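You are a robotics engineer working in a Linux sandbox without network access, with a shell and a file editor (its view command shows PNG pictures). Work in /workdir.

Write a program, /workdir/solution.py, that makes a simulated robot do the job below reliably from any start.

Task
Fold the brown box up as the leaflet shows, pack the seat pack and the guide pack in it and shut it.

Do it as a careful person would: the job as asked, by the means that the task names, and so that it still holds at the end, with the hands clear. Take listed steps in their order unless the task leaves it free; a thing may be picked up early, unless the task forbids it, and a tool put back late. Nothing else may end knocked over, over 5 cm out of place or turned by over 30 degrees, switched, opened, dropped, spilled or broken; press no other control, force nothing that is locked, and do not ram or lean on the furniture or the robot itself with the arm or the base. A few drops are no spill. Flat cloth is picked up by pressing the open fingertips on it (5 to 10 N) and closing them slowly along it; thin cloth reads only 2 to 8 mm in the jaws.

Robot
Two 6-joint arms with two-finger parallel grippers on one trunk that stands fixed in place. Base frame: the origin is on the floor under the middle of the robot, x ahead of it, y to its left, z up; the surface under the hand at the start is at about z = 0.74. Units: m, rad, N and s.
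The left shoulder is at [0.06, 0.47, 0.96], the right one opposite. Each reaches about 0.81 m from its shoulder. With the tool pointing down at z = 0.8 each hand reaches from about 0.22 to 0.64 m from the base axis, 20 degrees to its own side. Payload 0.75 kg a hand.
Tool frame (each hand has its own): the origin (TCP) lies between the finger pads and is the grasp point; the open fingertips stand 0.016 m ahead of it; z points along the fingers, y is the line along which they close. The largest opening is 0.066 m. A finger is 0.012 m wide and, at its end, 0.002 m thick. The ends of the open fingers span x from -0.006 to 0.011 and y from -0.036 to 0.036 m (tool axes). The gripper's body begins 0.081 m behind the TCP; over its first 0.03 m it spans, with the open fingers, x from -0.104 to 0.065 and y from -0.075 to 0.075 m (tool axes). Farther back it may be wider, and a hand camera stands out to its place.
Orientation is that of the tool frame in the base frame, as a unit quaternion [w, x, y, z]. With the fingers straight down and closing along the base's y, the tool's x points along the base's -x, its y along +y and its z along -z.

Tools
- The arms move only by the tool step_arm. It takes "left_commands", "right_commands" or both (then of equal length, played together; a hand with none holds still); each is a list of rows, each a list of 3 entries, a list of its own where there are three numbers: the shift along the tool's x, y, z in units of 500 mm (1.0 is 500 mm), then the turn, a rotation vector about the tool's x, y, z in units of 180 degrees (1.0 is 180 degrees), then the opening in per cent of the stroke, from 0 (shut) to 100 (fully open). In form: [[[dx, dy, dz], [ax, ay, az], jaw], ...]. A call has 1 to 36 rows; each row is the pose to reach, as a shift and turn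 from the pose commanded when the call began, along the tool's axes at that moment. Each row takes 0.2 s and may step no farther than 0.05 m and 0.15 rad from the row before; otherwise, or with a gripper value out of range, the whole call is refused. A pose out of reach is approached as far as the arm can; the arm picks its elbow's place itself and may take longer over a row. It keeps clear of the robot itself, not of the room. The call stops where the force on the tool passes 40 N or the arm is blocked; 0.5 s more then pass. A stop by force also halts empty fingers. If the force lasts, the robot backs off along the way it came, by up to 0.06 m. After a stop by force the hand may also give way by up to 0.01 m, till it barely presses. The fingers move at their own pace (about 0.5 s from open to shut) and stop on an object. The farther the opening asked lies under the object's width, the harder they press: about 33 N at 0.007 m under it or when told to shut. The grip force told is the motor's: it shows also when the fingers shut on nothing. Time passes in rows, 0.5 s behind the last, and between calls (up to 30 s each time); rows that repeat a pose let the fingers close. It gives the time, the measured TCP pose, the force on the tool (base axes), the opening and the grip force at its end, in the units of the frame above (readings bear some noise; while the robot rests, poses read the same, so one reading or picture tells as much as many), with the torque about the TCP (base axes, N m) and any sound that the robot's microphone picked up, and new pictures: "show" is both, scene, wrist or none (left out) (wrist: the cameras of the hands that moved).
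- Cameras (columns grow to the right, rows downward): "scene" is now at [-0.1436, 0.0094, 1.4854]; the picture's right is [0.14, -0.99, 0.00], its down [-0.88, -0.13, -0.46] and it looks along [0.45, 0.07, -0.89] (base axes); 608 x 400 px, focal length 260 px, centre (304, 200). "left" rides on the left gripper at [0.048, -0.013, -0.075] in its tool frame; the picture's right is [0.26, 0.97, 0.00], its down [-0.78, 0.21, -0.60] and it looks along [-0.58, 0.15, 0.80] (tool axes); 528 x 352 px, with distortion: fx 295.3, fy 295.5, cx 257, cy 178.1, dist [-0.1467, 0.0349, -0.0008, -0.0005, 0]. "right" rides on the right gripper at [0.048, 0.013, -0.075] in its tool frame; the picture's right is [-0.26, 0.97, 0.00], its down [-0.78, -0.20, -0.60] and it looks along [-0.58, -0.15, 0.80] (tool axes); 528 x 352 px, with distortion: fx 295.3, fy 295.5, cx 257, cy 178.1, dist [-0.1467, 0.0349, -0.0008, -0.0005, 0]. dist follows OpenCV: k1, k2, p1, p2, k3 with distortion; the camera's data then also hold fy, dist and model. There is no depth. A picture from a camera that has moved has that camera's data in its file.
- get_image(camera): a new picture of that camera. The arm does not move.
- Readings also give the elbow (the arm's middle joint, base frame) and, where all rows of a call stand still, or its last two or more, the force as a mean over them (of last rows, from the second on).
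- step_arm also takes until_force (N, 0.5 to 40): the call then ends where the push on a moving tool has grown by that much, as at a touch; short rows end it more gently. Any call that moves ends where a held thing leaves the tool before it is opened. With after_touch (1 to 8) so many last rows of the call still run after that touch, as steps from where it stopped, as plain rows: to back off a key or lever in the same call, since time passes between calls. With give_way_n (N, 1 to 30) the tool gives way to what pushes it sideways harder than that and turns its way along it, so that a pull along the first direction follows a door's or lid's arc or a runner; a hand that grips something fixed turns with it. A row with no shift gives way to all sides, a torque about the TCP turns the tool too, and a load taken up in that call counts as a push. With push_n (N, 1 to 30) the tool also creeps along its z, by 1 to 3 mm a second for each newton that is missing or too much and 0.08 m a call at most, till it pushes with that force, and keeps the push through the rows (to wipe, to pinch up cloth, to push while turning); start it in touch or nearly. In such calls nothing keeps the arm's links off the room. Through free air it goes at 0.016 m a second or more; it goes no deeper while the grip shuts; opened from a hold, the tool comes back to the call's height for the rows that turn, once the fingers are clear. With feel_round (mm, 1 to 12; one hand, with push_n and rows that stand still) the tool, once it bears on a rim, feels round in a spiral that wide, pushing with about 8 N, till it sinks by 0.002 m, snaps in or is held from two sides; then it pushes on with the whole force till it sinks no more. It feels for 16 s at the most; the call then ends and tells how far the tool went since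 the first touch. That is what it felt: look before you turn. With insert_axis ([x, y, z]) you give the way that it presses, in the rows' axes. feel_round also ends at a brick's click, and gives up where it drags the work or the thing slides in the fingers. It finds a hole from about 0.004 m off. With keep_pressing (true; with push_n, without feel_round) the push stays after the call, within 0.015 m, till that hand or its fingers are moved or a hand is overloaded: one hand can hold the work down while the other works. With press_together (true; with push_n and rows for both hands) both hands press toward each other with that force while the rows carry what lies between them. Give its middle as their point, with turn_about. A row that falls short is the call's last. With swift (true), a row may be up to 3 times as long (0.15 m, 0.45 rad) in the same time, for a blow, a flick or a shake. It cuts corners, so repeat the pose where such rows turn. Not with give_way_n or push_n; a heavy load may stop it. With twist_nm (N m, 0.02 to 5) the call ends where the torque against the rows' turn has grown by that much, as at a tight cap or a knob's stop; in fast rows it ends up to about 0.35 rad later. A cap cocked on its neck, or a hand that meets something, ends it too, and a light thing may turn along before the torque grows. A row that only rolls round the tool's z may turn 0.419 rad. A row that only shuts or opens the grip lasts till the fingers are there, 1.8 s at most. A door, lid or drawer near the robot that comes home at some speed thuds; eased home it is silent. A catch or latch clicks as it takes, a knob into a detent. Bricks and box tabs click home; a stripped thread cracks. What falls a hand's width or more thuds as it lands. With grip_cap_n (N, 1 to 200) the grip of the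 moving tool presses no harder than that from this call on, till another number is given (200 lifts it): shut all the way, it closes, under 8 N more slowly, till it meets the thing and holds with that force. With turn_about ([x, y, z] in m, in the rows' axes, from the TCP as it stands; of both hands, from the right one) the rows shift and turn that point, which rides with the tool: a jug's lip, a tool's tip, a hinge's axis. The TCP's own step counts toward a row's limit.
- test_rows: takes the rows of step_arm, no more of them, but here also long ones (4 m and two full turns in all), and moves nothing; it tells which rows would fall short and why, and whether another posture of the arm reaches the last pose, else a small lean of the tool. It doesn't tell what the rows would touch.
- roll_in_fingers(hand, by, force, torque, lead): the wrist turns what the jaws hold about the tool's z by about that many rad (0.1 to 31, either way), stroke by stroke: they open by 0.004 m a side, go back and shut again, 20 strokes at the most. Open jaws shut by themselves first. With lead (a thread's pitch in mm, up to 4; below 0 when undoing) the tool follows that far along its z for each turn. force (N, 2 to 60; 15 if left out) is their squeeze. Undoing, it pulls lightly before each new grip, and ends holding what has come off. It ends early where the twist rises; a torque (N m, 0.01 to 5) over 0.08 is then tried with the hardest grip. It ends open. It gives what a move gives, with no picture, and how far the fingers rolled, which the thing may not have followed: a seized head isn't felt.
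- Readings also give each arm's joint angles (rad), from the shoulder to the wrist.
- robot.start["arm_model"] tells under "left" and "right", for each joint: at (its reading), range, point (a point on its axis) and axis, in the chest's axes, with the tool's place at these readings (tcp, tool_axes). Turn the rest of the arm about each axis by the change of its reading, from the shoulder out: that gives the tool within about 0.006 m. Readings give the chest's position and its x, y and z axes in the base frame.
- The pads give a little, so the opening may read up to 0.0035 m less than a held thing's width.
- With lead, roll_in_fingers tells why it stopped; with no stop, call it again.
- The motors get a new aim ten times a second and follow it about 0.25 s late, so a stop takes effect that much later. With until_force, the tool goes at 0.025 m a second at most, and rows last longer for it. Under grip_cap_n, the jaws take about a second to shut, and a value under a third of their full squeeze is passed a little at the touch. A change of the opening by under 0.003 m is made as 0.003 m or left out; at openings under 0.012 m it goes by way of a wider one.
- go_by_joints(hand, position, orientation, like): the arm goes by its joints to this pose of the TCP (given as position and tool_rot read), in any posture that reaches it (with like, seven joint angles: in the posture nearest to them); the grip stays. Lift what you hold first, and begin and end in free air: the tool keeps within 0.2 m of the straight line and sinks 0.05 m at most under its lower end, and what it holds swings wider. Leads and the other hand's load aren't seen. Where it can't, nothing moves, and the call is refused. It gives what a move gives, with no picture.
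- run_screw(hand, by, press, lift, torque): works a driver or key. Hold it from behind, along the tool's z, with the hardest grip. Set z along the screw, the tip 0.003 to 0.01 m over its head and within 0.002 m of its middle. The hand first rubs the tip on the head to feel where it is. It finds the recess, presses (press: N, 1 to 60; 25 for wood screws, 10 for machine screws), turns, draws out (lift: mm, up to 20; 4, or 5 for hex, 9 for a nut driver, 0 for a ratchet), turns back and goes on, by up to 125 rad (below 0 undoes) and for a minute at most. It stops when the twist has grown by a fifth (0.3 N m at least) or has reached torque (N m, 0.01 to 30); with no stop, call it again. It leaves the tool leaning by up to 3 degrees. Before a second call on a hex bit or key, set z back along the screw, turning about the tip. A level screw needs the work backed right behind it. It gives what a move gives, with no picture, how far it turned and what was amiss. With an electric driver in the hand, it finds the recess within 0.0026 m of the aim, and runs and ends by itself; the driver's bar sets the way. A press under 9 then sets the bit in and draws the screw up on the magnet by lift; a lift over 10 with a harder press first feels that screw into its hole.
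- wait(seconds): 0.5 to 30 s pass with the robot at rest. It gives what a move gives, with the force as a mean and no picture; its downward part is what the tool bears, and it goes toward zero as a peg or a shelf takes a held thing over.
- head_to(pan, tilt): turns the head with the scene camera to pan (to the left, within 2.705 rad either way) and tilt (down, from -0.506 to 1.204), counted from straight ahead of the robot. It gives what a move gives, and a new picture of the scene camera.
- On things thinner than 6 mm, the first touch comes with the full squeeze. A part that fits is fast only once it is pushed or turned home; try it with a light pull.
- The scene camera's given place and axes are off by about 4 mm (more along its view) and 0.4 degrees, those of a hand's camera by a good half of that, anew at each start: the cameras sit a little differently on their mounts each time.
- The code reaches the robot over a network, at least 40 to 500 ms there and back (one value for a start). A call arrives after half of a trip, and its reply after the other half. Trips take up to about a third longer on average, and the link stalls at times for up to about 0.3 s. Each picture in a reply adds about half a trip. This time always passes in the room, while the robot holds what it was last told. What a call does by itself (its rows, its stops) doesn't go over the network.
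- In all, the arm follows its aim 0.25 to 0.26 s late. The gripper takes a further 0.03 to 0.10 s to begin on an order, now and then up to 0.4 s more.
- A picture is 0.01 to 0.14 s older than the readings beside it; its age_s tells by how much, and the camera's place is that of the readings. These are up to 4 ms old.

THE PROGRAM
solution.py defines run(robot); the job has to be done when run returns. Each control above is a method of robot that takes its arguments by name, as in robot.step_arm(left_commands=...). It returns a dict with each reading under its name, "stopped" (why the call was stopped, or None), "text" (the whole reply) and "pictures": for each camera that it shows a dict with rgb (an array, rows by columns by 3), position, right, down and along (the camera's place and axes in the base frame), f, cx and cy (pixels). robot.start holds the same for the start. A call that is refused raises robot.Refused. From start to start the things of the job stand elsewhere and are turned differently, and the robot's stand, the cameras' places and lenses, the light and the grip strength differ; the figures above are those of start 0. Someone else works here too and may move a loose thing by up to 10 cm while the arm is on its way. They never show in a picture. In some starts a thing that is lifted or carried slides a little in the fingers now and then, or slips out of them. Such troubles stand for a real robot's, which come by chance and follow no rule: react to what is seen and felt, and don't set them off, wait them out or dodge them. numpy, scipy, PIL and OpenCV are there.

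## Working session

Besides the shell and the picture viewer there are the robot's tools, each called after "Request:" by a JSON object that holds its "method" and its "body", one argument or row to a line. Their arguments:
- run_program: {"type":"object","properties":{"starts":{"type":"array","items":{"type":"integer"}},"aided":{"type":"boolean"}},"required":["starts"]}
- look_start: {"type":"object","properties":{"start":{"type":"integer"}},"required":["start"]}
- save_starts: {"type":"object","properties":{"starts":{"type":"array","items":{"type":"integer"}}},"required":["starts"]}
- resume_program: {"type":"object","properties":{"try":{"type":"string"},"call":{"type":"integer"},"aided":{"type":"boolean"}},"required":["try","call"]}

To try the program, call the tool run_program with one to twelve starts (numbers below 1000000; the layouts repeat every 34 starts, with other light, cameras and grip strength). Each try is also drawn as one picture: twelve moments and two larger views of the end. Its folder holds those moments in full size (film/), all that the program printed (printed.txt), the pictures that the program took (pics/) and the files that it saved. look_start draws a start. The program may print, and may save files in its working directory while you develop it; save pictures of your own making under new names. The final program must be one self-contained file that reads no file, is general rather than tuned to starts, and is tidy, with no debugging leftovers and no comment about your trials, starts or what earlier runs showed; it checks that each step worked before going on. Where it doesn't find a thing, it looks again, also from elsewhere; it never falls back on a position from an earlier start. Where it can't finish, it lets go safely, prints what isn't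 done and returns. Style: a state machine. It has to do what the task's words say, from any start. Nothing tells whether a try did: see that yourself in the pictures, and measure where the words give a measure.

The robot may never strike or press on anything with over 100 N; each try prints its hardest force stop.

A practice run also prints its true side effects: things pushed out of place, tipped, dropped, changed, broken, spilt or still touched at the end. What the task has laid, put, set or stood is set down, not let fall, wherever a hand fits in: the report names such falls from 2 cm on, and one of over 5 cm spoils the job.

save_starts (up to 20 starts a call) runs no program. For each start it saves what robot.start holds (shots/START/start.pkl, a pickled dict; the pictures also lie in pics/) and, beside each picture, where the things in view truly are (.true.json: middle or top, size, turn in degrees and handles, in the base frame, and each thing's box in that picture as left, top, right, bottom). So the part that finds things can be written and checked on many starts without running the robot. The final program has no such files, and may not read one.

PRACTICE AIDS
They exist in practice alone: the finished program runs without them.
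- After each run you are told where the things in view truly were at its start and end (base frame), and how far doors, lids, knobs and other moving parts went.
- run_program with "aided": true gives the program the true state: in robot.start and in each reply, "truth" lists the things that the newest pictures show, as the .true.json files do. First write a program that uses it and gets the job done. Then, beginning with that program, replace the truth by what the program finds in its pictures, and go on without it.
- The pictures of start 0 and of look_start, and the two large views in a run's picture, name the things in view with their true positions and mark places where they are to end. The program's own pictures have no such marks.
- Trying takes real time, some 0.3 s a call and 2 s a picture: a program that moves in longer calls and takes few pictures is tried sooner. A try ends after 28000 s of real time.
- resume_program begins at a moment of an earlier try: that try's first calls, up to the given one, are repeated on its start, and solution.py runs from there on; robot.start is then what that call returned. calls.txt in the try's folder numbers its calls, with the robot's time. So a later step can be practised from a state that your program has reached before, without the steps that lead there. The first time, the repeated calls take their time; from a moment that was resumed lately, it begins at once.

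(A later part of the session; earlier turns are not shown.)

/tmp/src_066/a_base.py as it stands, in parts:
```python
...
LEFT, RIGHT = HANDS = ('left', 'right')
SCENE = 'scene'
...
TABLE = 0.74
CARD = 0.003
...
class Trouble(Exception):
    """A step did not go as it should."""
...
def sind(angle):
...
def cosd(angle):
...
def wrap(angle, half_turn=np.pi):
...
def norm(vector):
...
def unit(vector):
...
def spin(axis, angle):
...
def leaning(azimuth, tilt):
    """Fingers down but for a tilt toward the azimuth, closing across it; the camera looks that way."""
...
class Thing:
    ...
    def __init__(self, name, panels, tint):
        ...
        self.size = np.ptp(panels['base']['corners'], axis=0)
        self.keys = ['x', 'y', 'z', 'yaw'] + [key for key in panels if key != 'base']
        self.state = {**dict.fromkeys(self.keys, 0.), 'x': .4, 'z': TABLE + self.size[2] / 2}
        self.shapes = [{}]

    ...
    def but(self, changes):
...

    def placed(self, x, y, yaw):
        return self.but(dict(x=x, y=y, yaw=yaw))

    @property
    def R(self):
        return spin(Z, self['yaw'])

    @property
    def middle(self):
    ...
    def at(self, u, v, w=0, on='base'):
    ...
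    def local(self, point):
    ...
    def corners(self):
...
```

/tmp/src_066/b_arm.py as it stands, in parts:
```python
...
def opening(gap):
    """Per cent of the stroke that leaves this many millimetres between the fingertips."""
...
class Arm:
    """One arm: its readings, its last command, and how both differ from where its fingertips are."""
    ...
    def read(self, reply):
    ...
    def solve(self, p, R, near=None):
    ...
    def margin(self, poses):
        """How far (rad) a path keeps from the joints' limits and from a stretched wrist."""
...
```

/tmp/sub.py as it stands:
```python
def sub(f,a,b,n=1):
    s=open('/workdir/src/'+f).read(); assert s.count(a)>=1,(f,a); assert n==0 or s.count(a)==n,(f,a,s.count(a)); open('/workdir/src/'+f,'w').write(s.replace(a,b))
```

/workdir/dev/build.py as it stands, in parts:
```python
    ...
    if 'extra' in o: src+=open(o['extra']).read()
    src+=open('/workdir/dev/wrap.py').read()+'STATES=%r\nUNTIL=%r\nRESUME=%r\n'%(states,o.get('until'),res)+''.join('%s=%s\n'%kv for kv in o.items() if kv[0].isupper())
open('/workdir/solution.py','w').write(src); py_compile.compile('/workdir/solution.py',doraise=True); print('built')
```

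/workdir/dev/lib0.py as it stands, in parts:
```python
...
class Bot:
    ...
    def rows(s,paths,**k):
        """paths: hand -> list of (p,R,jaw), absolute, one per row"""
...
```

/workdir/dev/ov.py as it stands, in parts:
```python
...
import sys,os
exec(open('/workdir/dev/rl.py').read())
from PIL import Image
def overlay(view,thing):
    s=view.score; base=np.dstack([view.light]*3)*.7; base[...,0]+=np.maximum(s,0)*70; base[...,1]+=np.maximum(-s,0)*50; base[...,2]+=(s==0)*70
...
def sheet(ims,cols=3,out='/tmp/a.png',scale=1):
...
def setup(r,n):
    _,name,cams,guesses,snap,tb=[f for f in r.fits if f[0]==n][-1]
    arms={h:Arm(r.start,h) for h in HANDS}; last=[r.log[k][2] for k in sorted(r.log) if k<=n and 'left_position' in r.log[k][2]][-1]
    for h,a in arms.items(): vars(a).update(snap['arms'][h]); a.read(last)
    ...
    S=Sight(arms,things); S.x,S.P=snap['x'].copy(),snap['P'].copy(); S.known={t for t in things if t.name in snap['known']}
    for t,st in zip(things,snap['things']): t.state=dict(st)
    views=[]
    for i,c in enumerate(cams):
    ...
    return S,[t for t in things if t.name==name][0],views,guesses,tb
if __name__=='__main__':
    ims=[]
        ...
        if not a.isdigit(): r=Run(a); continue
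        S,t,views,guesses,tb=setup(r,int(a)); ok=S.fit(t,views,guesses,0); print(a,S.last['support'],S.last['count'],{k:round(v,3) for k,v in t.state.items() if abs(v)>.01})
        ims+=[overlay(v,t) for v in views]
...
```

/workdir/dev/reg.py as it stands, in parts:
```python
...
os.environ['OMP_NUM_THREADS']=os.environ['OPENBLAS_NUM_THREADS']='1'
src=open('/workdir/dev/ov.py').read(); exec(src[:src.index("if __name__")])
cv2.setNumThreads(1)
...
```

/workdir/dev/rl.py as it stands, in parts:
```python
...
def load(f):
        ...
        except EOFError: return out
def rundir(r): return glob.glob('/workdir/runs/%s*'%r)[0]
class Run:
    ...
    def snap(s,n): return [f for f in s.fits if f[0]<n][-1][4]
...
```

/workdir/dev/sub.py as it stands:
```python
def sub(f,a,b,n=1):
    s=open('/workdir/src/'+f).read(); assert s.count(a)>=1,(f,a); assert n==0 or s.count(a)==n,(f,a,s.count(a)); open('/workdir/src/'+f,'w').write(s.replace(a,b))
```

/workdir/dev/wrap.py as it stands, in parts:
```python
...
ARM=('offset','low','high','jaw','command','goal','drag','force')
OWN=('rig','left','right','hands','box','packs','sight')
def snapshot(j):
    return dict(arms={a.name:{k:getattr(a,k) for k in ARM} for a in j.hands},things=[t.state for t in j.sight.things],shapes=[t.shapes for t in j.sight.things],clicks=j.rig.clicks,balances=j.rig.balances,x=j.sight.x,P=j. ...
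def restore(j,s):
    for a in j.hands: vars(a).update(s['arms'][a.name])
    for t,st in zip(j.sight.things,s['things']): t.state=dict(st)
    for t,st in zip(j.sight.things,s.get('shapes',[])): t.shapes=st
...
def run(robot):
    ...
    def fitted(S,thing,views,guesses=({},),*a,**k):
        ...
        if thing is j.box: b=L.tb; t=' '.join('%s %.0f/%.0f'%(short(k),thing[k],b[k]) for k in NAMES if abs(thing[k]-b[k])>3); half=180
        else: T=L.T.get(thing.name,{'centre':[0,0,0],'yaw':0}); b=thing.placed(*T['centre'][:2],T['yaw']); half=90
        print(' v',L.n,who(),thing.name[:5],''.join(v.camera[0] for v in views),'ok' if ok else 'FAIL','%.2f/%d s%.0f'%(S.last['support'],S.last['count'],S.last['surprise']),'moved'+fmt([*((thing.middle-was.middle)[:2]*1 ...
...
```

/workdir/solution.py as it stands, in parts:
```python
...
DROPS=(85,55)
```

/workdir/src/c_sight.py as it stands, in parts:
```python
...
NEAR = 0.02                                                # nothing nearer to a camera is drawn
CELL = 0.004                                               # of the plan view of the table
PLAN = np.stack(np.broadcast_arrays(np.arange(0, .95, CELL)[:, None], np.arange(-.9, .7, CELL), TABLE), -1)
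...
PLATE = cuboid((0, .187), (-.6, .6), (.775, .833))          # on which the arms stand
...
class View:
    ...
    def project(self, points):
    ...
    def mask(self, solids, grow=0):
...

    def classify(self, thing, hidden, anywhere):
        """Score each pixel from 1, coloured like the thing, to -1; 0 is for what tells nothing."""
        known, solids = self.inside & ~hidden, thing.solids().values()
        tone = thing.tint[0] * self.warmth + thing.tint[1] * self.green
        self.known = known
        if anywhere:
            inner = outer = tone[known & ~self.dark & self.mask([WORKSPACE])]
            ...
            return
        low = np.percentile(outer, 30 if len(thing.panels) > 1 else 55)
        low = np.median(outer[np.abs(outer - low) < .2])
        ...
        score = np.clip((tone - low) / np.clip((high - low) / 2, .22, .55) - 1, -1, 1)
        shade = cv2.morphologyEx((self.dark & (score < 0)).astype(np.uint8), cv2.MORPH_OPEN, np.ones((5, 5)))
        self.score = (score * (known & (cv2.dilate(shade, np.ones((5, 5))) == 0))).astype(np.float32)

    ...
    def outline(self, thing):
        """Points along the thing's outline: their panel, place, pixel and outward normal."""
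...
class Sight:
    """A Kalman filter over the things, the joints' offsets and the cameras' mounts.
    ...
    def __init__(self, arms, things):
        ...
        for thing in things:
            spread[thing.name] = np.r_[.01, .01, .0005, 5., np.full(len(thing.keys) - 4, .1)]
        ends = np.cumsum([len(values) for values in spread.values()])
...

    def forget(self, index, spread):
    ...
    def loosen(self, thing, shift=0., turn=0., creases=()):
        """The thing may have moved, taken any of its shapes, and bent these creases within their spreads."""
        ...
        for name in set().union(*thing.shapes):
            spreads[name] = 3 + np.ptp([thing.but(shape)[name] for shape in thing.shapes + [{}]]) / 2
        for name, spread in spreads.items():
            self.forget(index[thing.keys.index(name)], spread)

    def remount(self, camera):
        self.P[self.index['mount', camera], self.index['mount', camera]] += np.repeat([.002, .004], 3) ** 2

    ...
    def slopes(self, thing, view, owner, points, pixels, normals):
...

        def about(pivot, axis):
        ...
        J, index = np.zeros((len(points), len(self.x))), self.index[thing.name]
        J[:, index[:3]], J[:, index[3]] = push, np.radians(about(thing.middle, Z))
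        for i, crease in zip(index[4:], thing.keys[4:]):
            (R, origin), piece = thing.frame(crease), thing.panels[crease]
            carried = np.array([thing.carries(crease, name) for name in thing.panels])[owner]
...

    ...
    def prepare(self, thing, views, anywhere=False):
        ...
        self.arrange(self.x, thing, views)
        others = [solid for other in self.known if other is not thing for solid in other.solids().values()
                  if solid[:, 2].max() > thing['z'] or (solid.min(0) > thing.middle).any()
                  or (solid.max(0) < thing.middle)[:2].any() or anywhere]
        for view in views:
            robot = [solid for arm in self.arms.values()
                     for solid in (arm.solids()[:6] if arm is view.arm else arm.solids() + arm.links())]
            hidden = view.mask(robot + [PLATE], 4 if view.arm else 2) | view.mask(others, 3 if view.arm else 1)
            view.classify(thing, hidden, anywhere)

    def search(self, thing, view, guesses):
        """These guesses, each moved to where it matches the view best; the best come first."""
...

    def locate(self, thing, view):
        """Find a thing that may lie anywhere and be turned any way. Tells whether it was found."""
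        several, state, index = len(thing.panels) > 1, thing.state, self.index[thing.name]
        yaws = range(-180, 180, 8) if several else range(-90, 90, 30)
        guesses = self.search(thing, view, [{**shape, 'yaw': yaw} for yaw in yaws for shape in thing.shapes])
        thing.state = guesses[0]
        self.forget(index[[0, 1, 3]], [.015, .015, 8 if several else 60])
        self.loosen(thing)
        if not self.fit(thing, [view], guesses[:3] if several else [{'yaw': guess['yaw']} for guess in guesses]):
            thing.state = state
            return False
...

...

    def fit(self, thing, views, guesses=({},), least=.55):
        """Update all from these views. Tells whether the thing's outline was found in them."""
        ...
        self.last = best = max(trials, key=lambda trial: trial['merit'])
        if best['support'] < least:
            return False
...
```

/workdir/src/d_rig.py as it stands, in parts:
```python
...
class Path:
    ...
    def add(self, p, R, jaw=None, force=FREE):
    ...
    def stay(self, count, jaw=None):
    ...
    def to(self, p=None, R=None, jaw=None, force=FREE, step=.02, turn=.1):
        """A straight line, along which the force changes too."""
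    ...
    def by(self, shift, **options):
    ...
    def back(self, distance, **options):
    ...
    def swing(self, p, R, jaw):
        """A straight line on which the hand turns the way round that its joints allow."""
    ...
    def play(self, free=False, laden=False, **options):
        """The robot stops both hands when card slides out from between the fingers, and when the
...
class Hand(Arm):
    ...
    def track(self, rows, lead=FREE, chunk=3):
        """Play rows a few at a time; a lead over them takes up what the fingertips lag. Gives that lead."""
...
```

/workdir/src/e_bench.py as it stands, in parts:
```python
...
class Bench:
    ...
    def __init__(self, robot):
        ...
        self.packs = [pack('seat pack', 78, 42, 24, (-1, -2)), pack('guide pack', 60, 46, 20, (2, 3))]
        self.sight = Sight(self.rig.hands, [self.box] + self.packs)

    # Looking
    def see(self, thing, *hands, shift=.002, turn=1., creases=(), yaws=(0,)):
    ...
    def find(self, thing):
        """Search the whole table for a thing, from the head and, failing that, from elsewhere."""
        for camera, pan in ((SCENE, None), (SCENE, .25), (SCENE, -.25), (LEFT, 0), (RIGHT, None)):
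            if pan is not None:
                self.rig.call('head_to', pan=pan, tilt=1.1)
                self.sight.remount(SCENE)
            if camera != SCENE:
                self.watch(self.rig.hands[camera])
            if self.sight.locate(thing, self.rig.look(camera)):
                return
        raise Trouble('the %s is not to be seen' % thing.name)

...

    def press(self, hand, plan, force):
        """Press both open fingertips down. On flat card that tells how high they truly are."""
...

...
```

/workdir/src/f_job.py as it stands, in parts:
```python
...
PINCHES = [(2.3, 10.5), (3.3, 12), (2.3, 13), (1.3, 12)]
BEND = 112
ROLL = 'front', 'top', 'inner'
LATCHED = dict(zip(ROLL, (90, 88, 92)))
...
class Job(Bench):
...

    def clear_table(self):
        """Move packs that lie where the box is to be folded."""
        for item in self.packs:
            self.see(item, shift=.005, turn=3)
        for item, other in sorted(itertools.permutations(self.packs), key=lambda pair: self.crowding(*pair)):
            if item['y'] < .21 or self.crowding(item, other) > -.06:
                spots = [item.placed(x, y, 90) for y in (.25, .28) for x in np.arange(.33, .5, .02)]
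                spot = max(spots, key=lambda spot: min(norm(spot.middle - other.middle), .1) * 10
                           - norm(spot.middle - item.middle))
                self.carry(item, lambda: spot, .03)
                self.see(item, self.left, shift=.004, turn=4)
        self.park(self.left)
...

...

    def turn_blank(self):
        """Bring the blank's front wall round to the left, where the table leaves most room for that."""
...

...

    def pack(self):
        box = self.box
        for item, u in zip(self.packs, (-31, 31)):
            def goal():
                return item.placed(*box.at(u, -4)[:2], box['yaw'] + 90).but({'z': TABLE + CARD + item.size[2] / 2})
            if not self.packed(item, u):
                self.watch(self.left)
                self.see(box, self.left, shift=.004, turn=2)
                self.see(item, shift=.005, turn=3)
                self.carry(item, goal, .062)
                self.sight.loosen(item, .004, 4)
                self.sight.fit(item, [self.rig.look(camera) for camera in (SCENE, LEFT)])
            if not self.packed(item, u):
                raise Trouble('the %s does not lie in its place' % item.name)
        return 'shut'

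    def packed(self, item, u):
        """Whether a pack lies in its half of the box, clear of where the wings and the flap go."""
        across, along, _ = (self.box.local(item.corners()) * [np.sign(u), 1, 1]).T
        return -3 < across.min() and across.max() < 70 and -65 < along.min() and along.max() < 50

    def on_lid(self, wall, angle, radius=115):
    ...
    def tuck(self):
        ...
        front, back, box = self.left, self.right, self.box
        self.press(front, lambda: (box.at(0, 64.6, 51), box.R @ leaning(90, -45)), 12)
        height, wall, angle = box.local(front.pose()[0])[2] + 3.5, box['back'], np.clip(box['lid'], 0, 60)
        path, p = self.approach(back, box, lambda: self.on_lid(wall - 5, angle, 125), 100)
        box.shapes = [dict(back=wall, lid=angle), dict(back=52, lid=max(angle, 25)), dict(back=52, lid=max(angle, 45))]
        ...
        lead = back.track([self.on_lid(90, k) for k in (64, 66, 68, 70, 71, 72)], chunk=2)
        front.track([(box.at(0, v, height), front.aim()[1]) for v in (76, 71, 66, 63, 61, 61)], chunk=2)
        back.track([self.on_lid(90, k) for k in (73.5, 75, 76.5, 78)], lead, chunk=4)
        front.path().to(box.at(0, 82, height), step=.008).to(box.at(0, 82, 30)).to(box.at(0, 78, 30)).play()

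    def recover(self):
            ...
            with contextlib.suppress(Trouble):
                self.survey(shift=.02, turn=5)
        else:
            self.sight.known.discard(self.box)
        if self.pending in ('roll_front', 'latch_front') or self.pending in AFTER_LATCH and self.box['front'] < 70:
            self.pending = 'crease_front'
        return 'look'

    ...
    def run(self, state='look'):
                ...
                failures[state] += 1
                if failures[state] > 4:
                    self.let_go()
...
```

View /tmp/a.png

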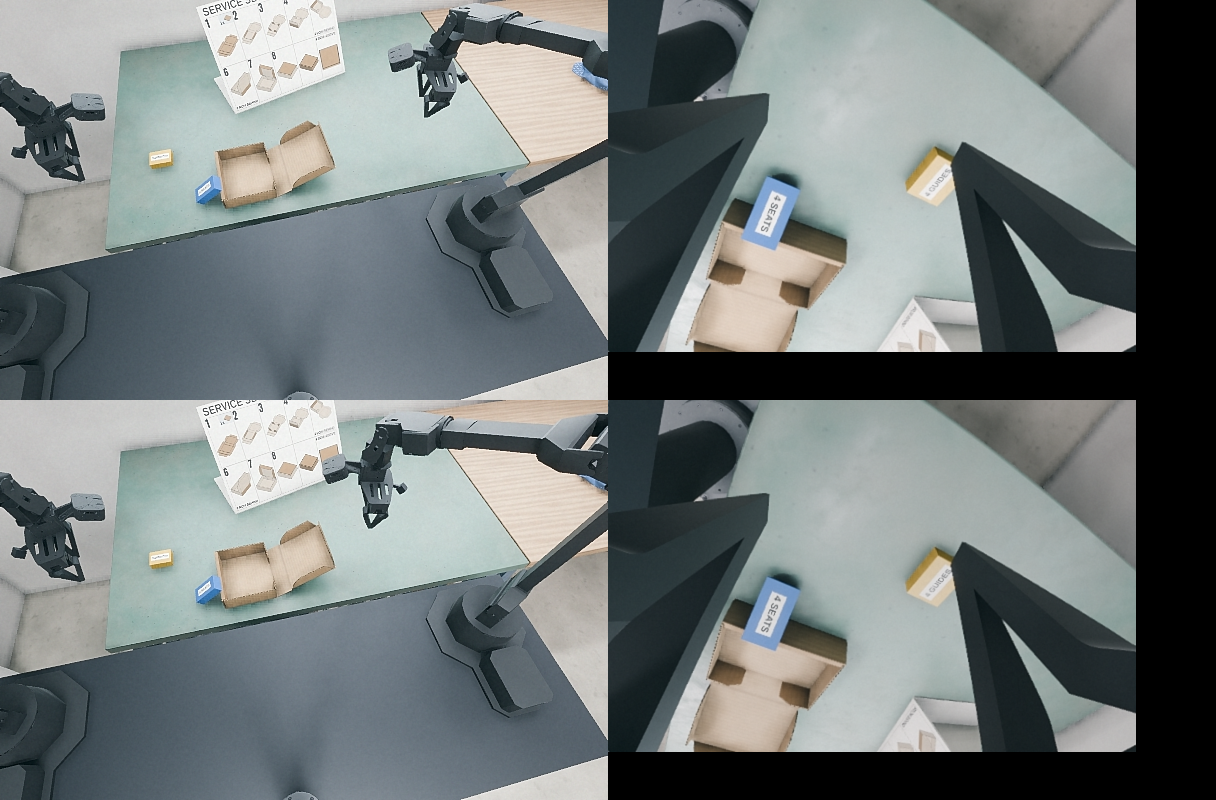

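```bash
cd /workdir; cp -r src /tmp/src067; cat > /tmp/e.py <<'EOF'
exec(open('/workdir/dev/sub.py').read())
f='a_base.py'
sub(f,'''        self.keys = ['x', 'y', 'z', 'yaw'] + [key for key in panels if key != 'base']
''','''        self.creases = [name for name in panels if name != 'base']
        self.keys = ['x', 'y', 'z', 'yaw', 'pitch', 'roll'] + self.creases
''')
sub(f,'''        return spin(Z, self['yaw'])
''','''        return spin(Z, self['yaw']) @ spin(Y, self['pitch']) @ spin(X, self['roll'])
''')
sub(f,'''    def placed(self, x, y, yaw):
        return self.but(dict(x=x, y=y, yaw=yaw))
''','''    def placed(self, x, y, yaw):
        return self.but(dict(x=x, y=y, yaw=yaw))

    def resting(self, level=TABLE, pitch=0, roll=0):
        """The shape in which the thing, tilted so, reaches down to this level."""
        shape = dict(pitch=pitch, roll=roll)
        return {**shape, 'z': level + np.abs(self.but(shape).R[2]) @ self.size / 2}
''')
f='c_sight.py'
sub(f,'''    def classify(self, thing, hidden, anywhere):
        """Score each pixel from 1, coloured like the thing, to -1; 0 is for what tells nothing."""
        known, solids = self.inside & ~hidden, thing.solids().values()
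        tone = thing.tint[0] * self.warmth + thing.tint[1] * self.green
        self.known = known
''','''    def classify(self, thing, hidden, card, anywhere):
        """Score each pixel from 1, coloured like the thing, to -1; 0 is for what tells nothing.
        Where card lies behind a pack, the pack has to stand out from that."""
        known, solids = self.inside & ~hidden, thing.solids().values()
        tone = thing.tint[0] * self.warmth + thing.tint[1] * self.green
        self.known = known
        if (card & known & ~self.dark).any():
            tone -= card * max(np.median(tone[card & known & ~self.dark]), 0)
''')
sub(f,"30 if len(thing.panels) > 1 else 55","30 if thing.creases else 55")
sub(f,"np.r_[.01, .01, .0005, 5., np.full(len(thing.keys) - 4, .1)]","np.r_[.01, .01, .0005, 5., .01, .01, np.full(len(thing.creases), .1)]")
sub(f,'''            spreads[name] = 3 + np.ptp([thing.but(shape)[name] for shape in thing.shapes + [{}]]) / 2
''','''            values = [thing.but(shape)[name] for shape in thing.shapes + [{}]]
            spreads[name] = np.ptp(values) / 2 + (.001 if name == 'z' else 3)
''')
sub(f,'''        J[:, index[:3]], J[:, index[3]] = push, np.radians(about(thing.middle, Z))
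        for i, crease in zip(index[4:], thing.keys[4:]):
''','''        J[:, index[:3]] = push
        for i, axis in zip(index[3:], (Z, spin(Z, thing['yaw']) @ Y, thing.R @ X)):
            J[:, i] = np.radians(about(thing.middle, axis))
        for i, crease in zip(index[6:], thing.creases):
''')
sub(f,'''        others = [solid for other in self.known if other is not thing for solid in other.solids().values()
                  if solid[:, 2].max() > thing['z'] or (solid.min(0) > thing.middle).any()
                  or (solid.max(0) < thing.middle)[:2].any() or anywhere]
''','''        others = self.known - {thing}
        packs = [other.corners() for other in others if not other.creases]
        card = [solid for other in others if other.creases for solid in other.solids().values()]
''')
sub(f,'''            hidden = view.mask(robot + [PLATE], 4 if view.arm else 2) | view.mask(others, 3 if view.arm else 1)
            view.classify(thing, hidden, anywhere)
''','''            grow = 4 if view.arm else 2
            hidden = view.mask(robot + [PLATE], grow) | view.mask(packs, grow - 1)
            view.classify(thing, hidden, view.mask(card, grow), anywhere)
''')
sub(f,'''    def locate(self, thing, view):
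        """Find a thing that may lie anywhere and be turned any way. Tells whether it was found."""
        several, state, index = len(thing.panels) > 1, thing.state, self.index[thing.name]
        yaws = range(-180, 180, 8) if several else range(-90, 90, 30)
        guesses = self.search(thing, view, [{**shape, 'yaw': yaw} for yaw in yaws for shape in thing.shapes])
        thing.state = guesses[0]
        self.forget(index[[0, 1, 3]], [.015, .015, 8 if several else 60])
        self.loosen(thing)
        if not self.fit(thing, [view], guesses[:3] if several else [{'yaw': guess['yaw']} for guess in guesses]):
''','''    def locate(self, thing, views):
        """Find a thing that may lie anywhere and be turned any way. Tells whether it was found."""
        state, index = thing.state, self.index[thing.name]
        yaws, tries, turn = (range(-180, 180, 8), 3, 8) if thing.creases else (range(-90, 90, 30), 60, 60)
        guesses = self.search(thing, views[0], [{**shape, 'yaw': yaw} for yaw in yaws for shape in thing.shapes])
        thing.state = guesses[0]
        self.forget(index[[0, 1, 3]], [.015, .015, turn])
        self.loosen(thing)
        near = [guess for guess in guesses[:tries] if norm(thing.but(guess).middle - thing.middle) < .08]
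        if not self.fit(thing, views, near):
''')
sub(f,'''    def remount(''','''    def lay(self, thing, state):
        """A hand has laid a pack flat there."""
        thing.state, thing.shapes = state, [{}]
        self.forget(self.index[thing.name], [.004, .004, .0005, 4, .01, .01])
        self.known.add(thing)

    def remount(''')
sub(f,"def fit(self, thing, views, guesses=({},), least=.55):","def fit(self, thing, views, guesses=({},)):")
sub(f,"if best['support'] < least:","if best['support'] < SUPPORT:")
sub(f,"CELL = 0.004","SUPPORT = .55                                              # least share of an outline that has to be seen\nCELL = 0.004")
f='e_bench.py'
sub(f,'''        """Search the whole table for a thing, from the head and, failing that, from elsewhere."""
''','''        """Search the whole table for a thing, from the head and, failing that, from elsewhere.
        It takes two cameras to tell a thing's shapes apart."""
''')
sub(f,'''            if camera != SCENE:
                self.watch(self.rig.hands[camera])
            if self.sight.locate(thing, self.rig.look(camera)):
''','''            cameras = [camera, SCENE if camera == LEFT else LEFT][:len(thing.shapes)]
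            for hand in self.hands:
                if hand.name in cameras:
                    self.watch(hand)
            if self.sight.locate(thing, [self.rig.look(name) for name in cameras]):
''')
f='f_job.py'
s=open('src/'+f).read()
a,b=s.index("    def clear_table(self):"),s.index("    def turn_blank(self):")
s=s[:a]+'''    def clear_table(self):
        """Move packs that lie where the box is to be folded."""
        for item in self.packs:
            self.see(item, shift=.005, turn=3)
        for item in sorted(self.packs, key=self.elbow_room, reverse=True):
            if item['y'] < .21 or self.elbow_room(item) < 25:
                self.set_aside(item, .03)
        self.park(self.left)
        return 'turn_blank'

'''+s[b:]
a,b=s.index("    def pack(self):"),s.index("    def packed(self")
s=s[:a]+'''    def pack(self):
        """A pack that has slipped is taken up again wherever it lies, even in the box."""
        box = self.box
        for item, u in zip(self.packs, (-31, 31)):
            def goal():
                return item.placed(*box.at(u, -4)[:2], box['yaw'] + 90).but(item.resting(TABLE + CARD))
            if item not in self.stowed or not self.packed(item, u):
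                self.watch(self.left)
                self.see(box, self.left, shift=.004, turn=2)
                self.see(item, shift=.005, turn=3)
                if item.R[2, 2] < cosd(15):
                    self.set_aside(item, .06)
                self.carry(item, goal, .059)
                self.stowed.add(item)
                self.watch(self.left)
                self.see(item)
            if not self.packed(item, u):
                raise Trouble('the %s does not lie in its place' % item.name)
        return 'shut'

'''+s[b:]
open('src/'+f,'w').write(s)
sub(f,'''                self.survey(shift=.02, turn=5)
        else:
            self.sight.known.discard(self.box)
''','''                self.survey(shift=.02, turn=5)
        else:
            self.sight.known.discard(self.box)
        self.sight.known -= set(self.packs) - self.stowed
''')
sub(f,'''self.press(front, lambda: (box.at(0, 64.6, 51), box.R @ leaning(90, -45)), 12)
        height, wall, angle = box.local(front.pose()[0])[2] + 3.5, box['back'], np.clip(box['lid'], 0, 60)
''','''self.press(front, lambda: (box.at(0, 63.5, 51), box.R @ leaning(90, -45)), 12)
        height = max(box.local(front.pose()[0])[2] + 3.5, 53)
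        wall, angle = box['back'], np.clip(box['lid'], 0, 60)
''')
sub(f,'''(76, 71, 66, 63, 61, 61)], chunk=2)
        back.track([self.on_lid(90, k) for k in (73.5, 75, 76.5, 78)], lead, chunk=4)
''','''(76, 71, 66, 62, 60, 60)], chunk=2)
        back.track([self.on_lid(90, k) for k in (73.5, 75, 76.5, 78)], lead, chunk=4)
        if back.pose()[0][2] - self.on_lid(90, 78)[0][2] > .005:
            raise Trouble('the flap does not go in')
''')
f='e_bench.py'
sub(f,"        self.sight = Sight(self.rig.hands, [self.box] + self.packs)\n","        self.sight, self.stowed = Sight(self.rig.hands, [self.box] + self.packs), set()\n")
sub(f,'''    def press(self, hand, plan, force):''','''    def press(self, hand, plan, force):''')
open('src/'+f,'a').write('''
    # Moving the packs

    def other_pack(self, item):
        return self.packs[item is self.packs[0]]

    def elbow_room(self, item):
        """How far (mm) the other pack is from the faces by which this one is gripped."""
        other = self.other_pack(item)
        faces = np.array([item.at(0, side * item.size[1] * 500) for side in (1, -1)])
        return min(norm(np.maximum(np.abs(place) - other.size * 500, 0)) for place in other.local(faces))

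    def free_spot(self, item):
        """The pack as it would lie near by, clear of the box and of the other pack."""
        other = self.other_pack(item)
        spots = [item.placed(x, y, 90).but(item.resting()) for y in (.25, .28) for x in np.arange(.33, .5, .02)]
        return max(spots, key=lambda spot: 10 * min(norm(spot.middle - other.middle), .1)
                   - norm(spot.middle - item.middle))

    def set_aside(self, item, height):
        spot = self.free_spot(item)
        self.carry(item, lambda: spot, height)
        self.see(item, self.left)

    @staticmethod
    def on_pack(item, azimuth, tilt, roll):
        """The pose of fingertips that grip a pack across its width."""
        return item.at(0, 0, 7 - item.size[2] * 500), item.R @ leaning(azimuth, tilt) @ spin(X, roll)

    def best_grip(self, item, place):
        """How to take a pack and how to hold it at its new place, if there is a way."""
        hand, ways = self.left, []
        for azimuth, tilt, roll, flip in itertools.product((0, 180), range(-36, 55, 9), (0, 9, -9), (0, 180)):
            grips = (azimuth, tilt, roll), (azimuth + flip, tilt, 0)
            take, put = self.on_pack(item, *grips[0]), self.on_pack(place, *grips[1])
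            lean, slant = np.degrees(np.arcsin(take[1][2, :2]))
            if -55 < lean < 40 and abs(slant) < 25:
                poses = take, put, (take[0] + Z * .06, take[1])
                room = min(.3, *(hand.margin([pose]) for pose in poses))
                twist = hand.solve(*take)[0][5] - hand.solve(*put)[0][5]
                ways.append((room > .02, room - abs(lean) / 600 - abs(tilt) / 2000 - abs(roll) / 100 - abs(twist) / 100, grips))
        possible, _, grips = max(ways, default=(False, 0, None))
        return grips if possible and (item in self.stowed or self.elbow_room(item) > 15) else None

    def draw(self, item):
        """Drag a pack by its top toward free room. One that lies on its side falls flat."""
        hand, box = self.left, self.box
        inside = np.abs(box.local(item.middle)[:2]).max() < 70
        shift = ((box if inside else self.free_spot(item)).middle - item.middle) * [1, 1, 0]
        if item.R[2, 2] < .5:
            shift = item.R[:, 2] * np.sign(item.R[:, 2] @ shift) * [1, 1, 0]
        shift *= min(.06 / norm(shift), 1)
        away = item.middle - hand.chain.shoulder

        def pose(tilt):
            top = item.middle + Z * (np.min(item.size / 2 / np.maximum(np.abs(item.R[2]), 1e-3)) + .0057 * sind(tilt))
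            return top, leaning(np.degrees(np.arctan2(away[1], away[0])), tilt)
        tilt = max((0, 45, 60), key=lambda tilt: min(hand.margin([pose(tilt)]), .1) - tilt / 1e3)
        path, p = self.approach(hand, item, lambda: pose(tilt), 15)
        path.to(p, step=.008).to(force=-Z * 9).stay(1)
        path.by(shift, force=3 * unit(shift) - Z * 9, step=.008).stay(1).play()
        self.lift(hand)
        self.upset(item)
        self.park(hand)
        self.find(item)

    def upset(self, item):
        """The pack may now lie anywhere: flat, leaning, on end, on its side or on top of a wall."""
        item.shapes = [item.resting(TABLE, pitch) for pitch in (0, 30, -30, 55, -55, 90)]
        item.shapes += [item.resting(TABLE, roll=90), item.resting(TABLE + .046)]
        self.sight.known.discard(item)
        self.stowed.discard(item)

    def carry(self, item, goal, height):
        """Pick a pack up, lift it by this height and set it down where goal() has it."""
        hand, width = self.left, item.size[1] * 1e3
        widths = width - 5, width + 3
        for _ in range(3):
            if not self.best_grip(item, goal()):
                self.draw(item)
        if not self.best_grip(item, goal()):
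            raise Trouble('the %s cannot be gripped' % item.name)
        take, put = self.best_grip(item, goal())
        self.grip(hand, item, lambda: self.on_pack(item, *take), widths, jaw=opening(width + 18), back=.06, cap=15)
        self.upset(item)
        origin = self.on_pack(item, *take)
        level = max(origin[0][2], self.on_pack(goal(), *put)[0][2]) + height
        try:
            self.hover(hand, *self.on_pack(goal(), *put), level)
            self.check_grip(hand, widths)
            self.see(self.box, hand)
            self.set_down(hand, *self.on_pack(goal(), *put), widths)
        except Trouble:
            if widths[0] < hand.width < widths[1]:
                self.hover(hand, *origin, level)
                self.set_down(hand, *origin, widths)
            raise
        self.sight.lay(item, goal().state)

    def hover(self, hand, p, R, level):
        """Carry a pack straight up, and at that level to over a pose."""
        path = hand.path()
        path.to(np.r_[path.p[:2], level], step=.008)
        path.swing(np.r_[(path.p + p)[:2] / 2, level], R, 0).to(np.r_[p[:2], level]).play(laden=True)

    def set_down(self, hand, p, R, widths):
        path = hand.path()
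        path.to(np.r_[p[:2], path.p[2]], R).to(p, step=.006).to(force=-Z * 3).stay(2).play(laden=True)
        self.check_grip(hand, widths)
        hand.path().to().stay(3, opening(widths[1] + 6)).by(Z * .075, step=.012).play()
''')
# dev tools
s=open('dev/wrap.py').read()
s=s.replace("for t,st in zip(j.sight.things,s['things']): t.state=dict(st)","s=upgrade(s); j.stowed={t for t in j.packs if t.name in s.get('stowed',())}\n    for t,st in zip(j.sight.things,s['things']): t.state=dict(st)")
s=s.replace("clicks=j.rig.clicks,","clicks=j.rig.clicks,stowed=[t.name for t in j.stowed],").replace("OWN=('rig',","OWN=('stowed','rig',")
up='''def upgrade(s):
    if 'pitch' in s['things'][0]: return s
    s=dict(s); n=len(s['x']); at=[n-8-14,n-8-14,n-4,n-4,n,n]; s['x']=np.insert(s['x'],at,0); P=np.insert(np.insert(s['P'],at,0,0),at,0,1)
    for i in np.array(at)+np.arange(6): P[i,i]=1e-4
    s['P']=P; s['things']=[{**t,'pitch':0.,'roll':0.} for t in s['things']]; return s
'''
s=s.replace("def restore(j,s):",up+"def restore(j,s):")
s=s.replace("else: T=L.T.get(thing.name,{'centre':[0,0,0],'yaw':0}); b=thing.placed(*T['centre'][:2],T['yaw']); half=90","else: T=L.T.get(thing.name,{'centre':[0,0,0],'yaw':0}); b=thing.placed(*T['centre'][:2],T['yaw']); half=90; t='p%.0f r%.0f tilt %s z %.0f/%.0f'%(thing['pitch'],thing['roll'],T.get('tilt'),thing['z']*1e3,T['centre'][2]*1e3)")
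open('dev/wrap.py','w').write(s)
open('dev/rl.py','a').write(up)
s=open('dev/ov.py').read()
s=s.replace("    arms={h:Arm(r.start,h)","    snap=upgrade(snap); arms={h:Arm(r.start,h)").replace("S.fit(t,views,guesses,0)","S.fit(t,views,guesses)").replace("from PIL import Image","from PIL import Image\nns['SUPPORT']=0")
s=s.replace("    for t,st in zip(things,snap['things']): t.state=dict(st)\n","    for t,st in zip(things,snap['things']): t.state=dict(st)\n")
open('dev/ov.py','w').write(s)
s=open('dev/reg.py').read().replace("S.fit(t,views,guesses,0)","S.fit(t,views,guesses)"); open('dev/reg.py','w').write(s)
s=open('dev/rl.py').read().replace("def rundir(r): return glob.glob('/workdir/runs/%s*'%r)[0]","def rundir(r): return sorted(glob.glob('/workdir/runs/%s*'%r))[0]"); open('dev/rl.py','w').write(s)
EOF
python3 /tmp/e.py && ONLY=pack python3 dev/reg.py /tmp/r.pkl 067 066 && python3 - <<'EOF'
import pickle,numpy as np
for out,B in pickle.load(open('/tmp/r.pkl','rb')):
    for o in out:
        e=np.array([o[7]['x']-o[8]['x'],o[7]['y']-o[8]['y']])*1e3; dy=(o[7]['yaw']-o[8]['yaw']+90)%180-90
        if o[4]<.75 or abs(e).max()>8 or abs(dy)>5: print(o[0],o[1],o[2],o[3],round(o[4],2),o[5],e.round(1),round(dy,1))
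EOF
```

```text
067_start1  seat [0.95 0.99 0.99] guide [0.43 0.96 0.98]
067_start11  seat [1. 1. 1.] guide [0.63 0.93 0.96]
067_start13  seat [0.91 0.98 1.  ] guide [0.47 0.93 0.98]
067_start14  seat [0.99 1.   1.  ] guide [0.   0.93 0.93]
067_start15  seat [1. 1. 1.] guide [0.72 0.99 0.99]
067_start3  seat [1. 1. 1.] guide [0.55 0.91 0.99]
067_start4  seat [0.98 1.   1.  ] guide [0.67 0.92 0.92]
067_start5  seat [0.09 0.57 0.99] guide [0.79 0.96 0.98]
067_start6  seat [0.94 0.96 0.97] guide [0.91 0.96 1.  ]
067_start7  seat [0.99 1.   1.  ] guide [0.77 0.99 1.  ]
067_start8  seat [0.97 0.97 0.98] guide [0.62 0.98 1.  ]
067_start9  seat [0.98 0.99 0.99] guide [0.67 1.   1.  ]
066_start1  seat [0.95 0.98 0.99] guide [0.48 0.96 0.96]
066_start2  seat [0.97 0.99 1.  ] guide [0.53 0.96 0.98]
066_start20  seat [0.98 1.   1.  ] guide [0.   0.72 0.96]
066_start23  seat [0.94 0.98 0.98] guide [0.85 0.96 0.96]
066_start3  seat [0.44 1.   1.  ] guide [0.45 0.92 0.96]
066_start4  seat [1.] guide [0.92]
066_start5  seat [1. 1. 1.] guide [0.85 0.96 0.99]
066_start6  seat [1. 1. 1.] guide [1. 1. 1.]
067_start1 363 guide pack sl 0.43 44 [-3.4 -1.7] -0.5
067_start11 382 guide pack sl 0.63 46 [ 2.3 -0.4] -0.7
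067_start13 373 guide pack sl 0.47 32 [-1.4 -1.8] -1.9
067_start14 65 guide pack sl 0.0 83 [-54.7  44. ] -1.4
067_start15 354 guide pack sl 0.72 40 [-1.9  0.2] -2.6
067_start3 351 guide pack sl 0.55 42 [ 2.  -2.7] -0.2
067_start4 341 guide pack sl 0.67 39 [-0.2  0.5] 0.2
067_start5 65 seat pack sl 0.57 93 [ -7.4 -55.1] 1.7
067_start5 76 seat pack s 0.09 54 [-13.2 -69.3] 2.3
067_start8 374 guide pack sl 0.62 48 [4.3 2.6] -1.4
067_start9 362 guide pack sl 0.67 36 [ 1.7 -5.6] -1.9
066_start1 437 guide pack sl 0.48 44 [-2.1 -0.9] -0.8
066_start2 395 guide pack sl 0.53 43 [0.2 0.7] -1.5
066_start20 66 guide pack s 0.0 50 [-76.8 -43.3] -4.4
066_start20 475 guide pack sl 0.72 47 [-1.9 -3. ] -0.8
066_start3 532 seat pack s 0.44 54 [ 4.6 13.8] 2.2
066_start3 558 guide pack sl 0.45 58 [ 2.2 -1.7] -0.5
```

```bash
cd /workdir; cat > /tmp/v.py <<'EOF'
src=open('/workdir/dev/ov.py').read(); exec(src[:src.index("if __name__")])
ims=[]
for run in ['067_start%d'%s for s in (1,3,4,5,6,7,8,9,11,13,15)]+['066_start2']:
    r=Run(run); n=[f[0] for f in r.fits if f[1]=='guide pack'][-1]
    S,t,views,g,tb=setup(r,n); S.fit(t,views[:1]); v=views[0]; c=v.project(t.middle).astype(int)
    im=np.clip(np.dstack([np.maximum(v.score,0),np.maximum(-v.score,0)*.6,(v.score==0)*.6])*255,0,255).astype(np.uint8)
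    im=cv2.resize(im[c[1]-24:c[1]+24,c[0]-28:c[0]+28],None,fx=4,fy=4,interpolation=cv2.INTER_NEAREST)
    for p in v.outline(t)[2]: cv2.circle(im,tuple(((p-c+[28,24]+.5)*4).astype(int).tolist()),1,(255,255,255),-1)
    ims.append(im); print(run,round(S.last['support'],2),S.last['count'],end='; ')
sheet(ims,4)
EOF
python3 /tmp/v.py
```

```text
067_start1 0.41 22; 067_start3 0.36 25; 067_start4 0.38 26; 067_start5 0.57 21; 067_start6 0.0 11; 067_start7 0.78 27; 067_start8 0.7 23; 067_start9 0.47 17; 067_start11 0.83 24; 067_start13 0.85 13; 067_start15 0.89 19; 066_start2 0.61 23; 
```

View /tmp/a.png

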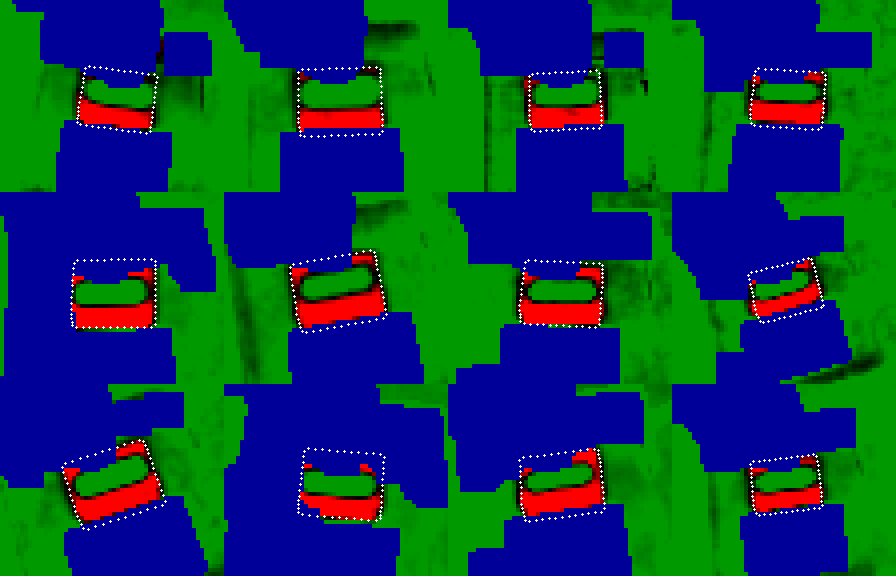

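```bash
cd /workdir; cat > /tmp/e.py <<'EOF'
exec(open('/workdir/dev/sub.py').read())
f='c_sight.py'
sub(f,'''        shade = cv2.morphologyEx((self.dark''','''        if not thing.creases:
            label = np.ones((int(.028 * self.f / max(norm(thing.middle - self.origin), .12)) | 1,) * 2)
            score = cv2.morphologyEx(np.where(known & ~self.dark, score, -1), cv2.MORPH_CLOSE, label).clip(score)
        shade = cv2.morphologyEx((self.dark''')
EOF
python3 /tmp/e.py; cat > /tmp/v.py <<'EOF'
src=open('/workdir/dev/ov.py').read(); exec(src[:src.index("if __name__")])
ims=[]
for run in ['067_start%d'%s for s in (1,3,4,5,6,7,8,9,11,13,15)]+['066_start2']:
    r=Run(run); n=[f[0] for f in r.fits if f[1]=='guide pack'][-1]; n=[f[0] for f in r.fits if f[0]>n][0]
    S,b,views,g,tb=setup(r,n); t=S.things[2]; S.loosen(t,.004,4); S.fit(t,views[:1]); v=views[0]; c=v.project(t.middle).astype(int)
    im=np.clip(np.dstack([np.maximum(v.score,0),np.maximum(-v.score,0)*.6,(v.score==0)*.6])*255,0,255).astype(np.uint8)
    im=cv2.resize(im[c[1]-24:c[1]+24,c[0]-28:c[0]+28],None,fx=4,fy=4,interpolation=cv2.INTER_NEAREST)
    for p in v.outline(t)[2]: cv2.circle(im,tuple(((p-c+[28,24]+.5)*4).astype(int).tolist()),1,(255,255,255),-1)
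    ims.append(im); print(run,round(S.last['support'],2),S.last['count'],b.local(t.middle).round(),end='; ')
    t=S.things[1]; S.loosen(t,.004,4); S.fit(t,views[:1]); print('seat',round(S.last['support'],2),S.last['count'],b.local(t.middle).round())
sheet(ims,4)
EOF
python3 /tmp/v.py; ONLY=pack python3 dev/reg.py /tmp/r.pkl 067 066 | cut -c1-100
```

```text
067_start1 0.2 35 [31. -1. 11.]; seat 0.98 40 [-30.  -5.  13.]
067_start3 0.18 33 [31. -3. 11.]; seat 0.98 41 [-30.  -1.  13.]
067_start4 0.17 36 [30. -3. 11.]; seat 0.95 39 [-29.  -5.  13.]
067_start5 0.92 38 [33. -3. 11.]; seat 0.98 42 [-30.  -5.  13.]
067_start6 0.81 27 [35. -3. 11.]; seat 0.82 28 [-32.  -3.  13.]
067_start7 1.0 35 [29. -1. 11.]; seat 1.0 41 [-31.  -4.  13.]
067_start8 0.74 34 [29. -3. 11.]; seat 0.95 41 [-30.  -3.  13.]
067_start9 0.97 33 [33. -2. 11.]; seat 1.0 39 [-29.  -0.  13.]
067_start11 0.82 34 [31. -4. 12.]; seat 1.0 41 [-30.  -3.  14.]
067_start13 1.0 19 [34. -2. 11.]; seat 0.89 19 [-34.  -5.  13.]
067_start15 0.95 22 [33. -3. 11.]; seat 1.0 40 [-31.  -2.  13.]
066_start2 1.0 34 [30. -2. 11.]; seat 0.93 41 [-30.  -3.  13.]
067_start1  seat [0.91 0.94 0.94] guide [0.48 0.95 0.96]
067_start11  seat [0.94 0.95 0.96] guide [0.67 0.93 0.94]
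067_start13  seat [0.85 0.91 0.95] guide [0.46 0.94 0.98]
067_start14  seat [0.93 0.96 1.  ] guide [0.   0.96 0.96]
067_start15  seat [0.96 0.96 1.  ] guide [0.79 0.96 0.96]
067_start3  seat [0.96 0.98 1.  ] guide [0.65 0.96 0.98]
067_start4  seat [0.91 0.99 1.  ] guide [0.7  0.98 1.  ]
067_start5  seat [0.04 0.55 0.95] guide [0.9  0.96 0.97]
067_start6  seat [0.94 0.96 0.96] guide [0.81 0.93 0.97]
067_start7  seat [0.93 0.94 0.94] guide [0.67 0.94 0.94]
067_start8  seat [0.92 0.93 0.95] guide [0.7  0.96 0.98]
067_start9  seat [0.91 0.93 0.98] guide [0.66 0.96 0.98]
066_start1  seat [0.88 0.92 0.93] guide [0.56 0.95 0.96]
066_start2  seat [0.94 0.94 0.96] guide [0.73 0.95 0.98]
066_start20  seat [0.96 1.   1.  ] guide [0.   0.72 0.95]
066_start23  seat [0.9  0.91 0.98] guide [0.88 0.97 0.97]
066_start3  seat [0.44 0.94 0.95] guide [0.37 0.95 0.96]
066_start4  seat [1.] guide [1.]
066_start5  seat [0.94 0.95 0.97] guide [0.72 0.96 0.97]
066_start6  seat [0.97 1.   1.  ] guide [0.96 0.96 1.  ]
```

View /tmp/a.png

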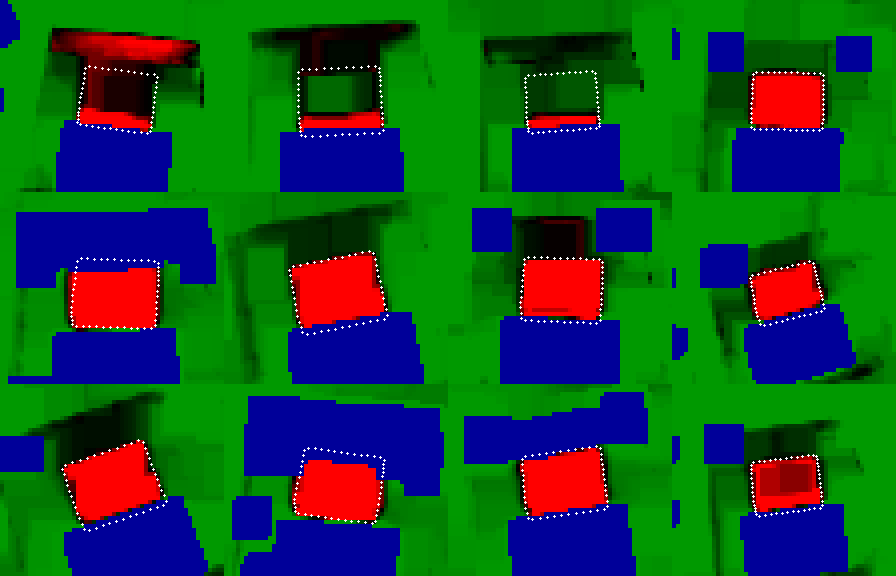

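```bash
cd /workdir; cat > /tmp/v.py <<'EOF'
src=open('/workdir/dev/ov.py').read(); exec(src[:src.index("if __name__")])
runs=[Run(x) for x in ['067_start%d'%s for s in (1,3,4,5,6,7,8,9,11,13,15)]+['066_start%d'%s for s in (1,2,3,5,20,23)]]
ims=[]
for tint in ('2,3','2,5','1.5,5','1.5,7','1,6','1,8'):
    os.environ['TINT']=tint; A=[];B=[];C=[]
    for r in runs:
        N=[f[0] for f in r.fits if f[1]=='guide pack']; n=[f[0] for f in r.fits if f[0]>N[-1]][0]
        S,b,views,g,tb=setup(r,n); t=S.things[2]; S.loosen(t,.004,4); S.fit(t,views[:1]); A.append(S.last['support']); v=views[0]; c=v.project(t.middle).astype(int)
        if len(A)<=4:
            im=np.clip(np.dstack([np.maximum(v.score,0),np.maximum(-v.score,0)*.6,(v.score==0)*.6])*255,0,255).astype(np.uint8)
            ims.append(cv2.resize(im[c[1]-20:c[1]+20,c[0]-24:c[0]+24],None,fx=3,fy=3,interpolation=cv2.INTER_NEAREST))
        for m,L in ((N[-2],B),(N[-3],C)):
            S,t,views,g,tb=setup(r,m); S.fit(t,views,g); L.append(S.last['support'])
    print(tint,np.sort(A)[:6],np.sort(B)[:4],np.sort(C)[:4])
sheet(ims,8)
EOF
python3 /tmp/v.py
```

```text
2,3 [0.15 0.17 0.18 0.2  0.33 0.65] [0.97 0.97 0.97 0.98] [0.96 1.   1.   1.  ]
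2,5 [0.18 0.22 0.5  0.54 0.62 0.67] [0.9  0.95 0.96 0.97] [0.96 0.98 1.   1.  ]
1.5,5 [0.06 0.17 0.5  0.51 0.65 0.67] [0.78 0.82 0.87 0.87] [0.94 0.98 1.   1.  ]
1.5,7 [0.12 0.17 0.51 0.54 0.56 0.57] [0.53 0.55 0.65 0.65] [0.92 0.96 0.98 1.  ]
1,6 [0.06 0.14 0.5  0.56 0.57 0.57] [0.32 0.35 0.42 0.49] [0.46 0.48 0.5  0.56]
1,8 [0.12 0.14 0.5  0.53 0.56 0.56] [0.23 0.27 0.34 0.38] [0.42 0.43 0.43 0.46]
```

View /tmp/a.png

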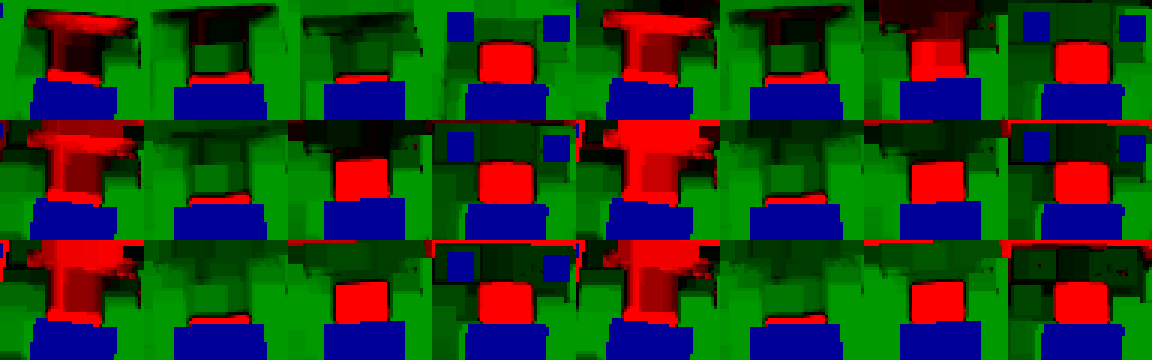

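```bash
cd /workdir; cat > /tmp/e.py <<'EOF'
exec(open('/workdir/dev/sub.py').read())
f='f_job.py'
sub(f,'''                self.watch(self.left)
                self.see(item)
''','''                self.watch(self.left)
                self.sight.fit(item, [self.rig.look(camera) for camera in (SCENE, LEFT)])
''')
sub(f,"if failures[state] > 4:","if failures[state] > RETRIES:")
sub(f,"BEND = 112\n","RETRIES = 5                                                # of any one state\nBEND = 112\n")
EOF
python3 /tmp/e.py; cat > /tmp/drop.py <<'EOF'

hover0=Job.hover
def hover(self,hand,p,R,z):
    box=self.box; name='seat' if hand.width<43.5 else 'guide'
    if not(DROPS and DROPS[0][0]==name and abs(box.local(p)[1]+4)<2 and box.local(hand.pose()[0])[1]>DROPS[0][1]-45): return hover0(self,hand,p,R,z)
    v=DROPS.pop(0)[1]; path=hand.path()
    path.to(np.r_[path.p[:2],z],step=.008); n=len(path.rows)
    path.swing(np.r_[(path.p+p)[:2]/2,z],R,0).to(np.r_[p[:2],z]).stay(2)
    path.rows[n:]=[(p,R,100 if box.local(p)[1]<v+45 else 0,f) for p,R,j,f in path.rows[n:]]
    path.play(); self.rig.look(SCENE)
    t=self.rig.robot.T[name+' pack']; print('DROP',name,v,box.local(np.array(t['centre'])).round(),{k:t.get(k) for k in ('yaw','tilt')})
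Job.hover=hover
EOF
python3 dev/build.py from=067_start7:336 extra=/tmp/drop.py "DROPS=[('seat',85),('seat',60),('seat',35),('guide',85),('guide',65),('guide',40),('guide',0)]" RETRIES=14 until=shut
```

```text
built
```

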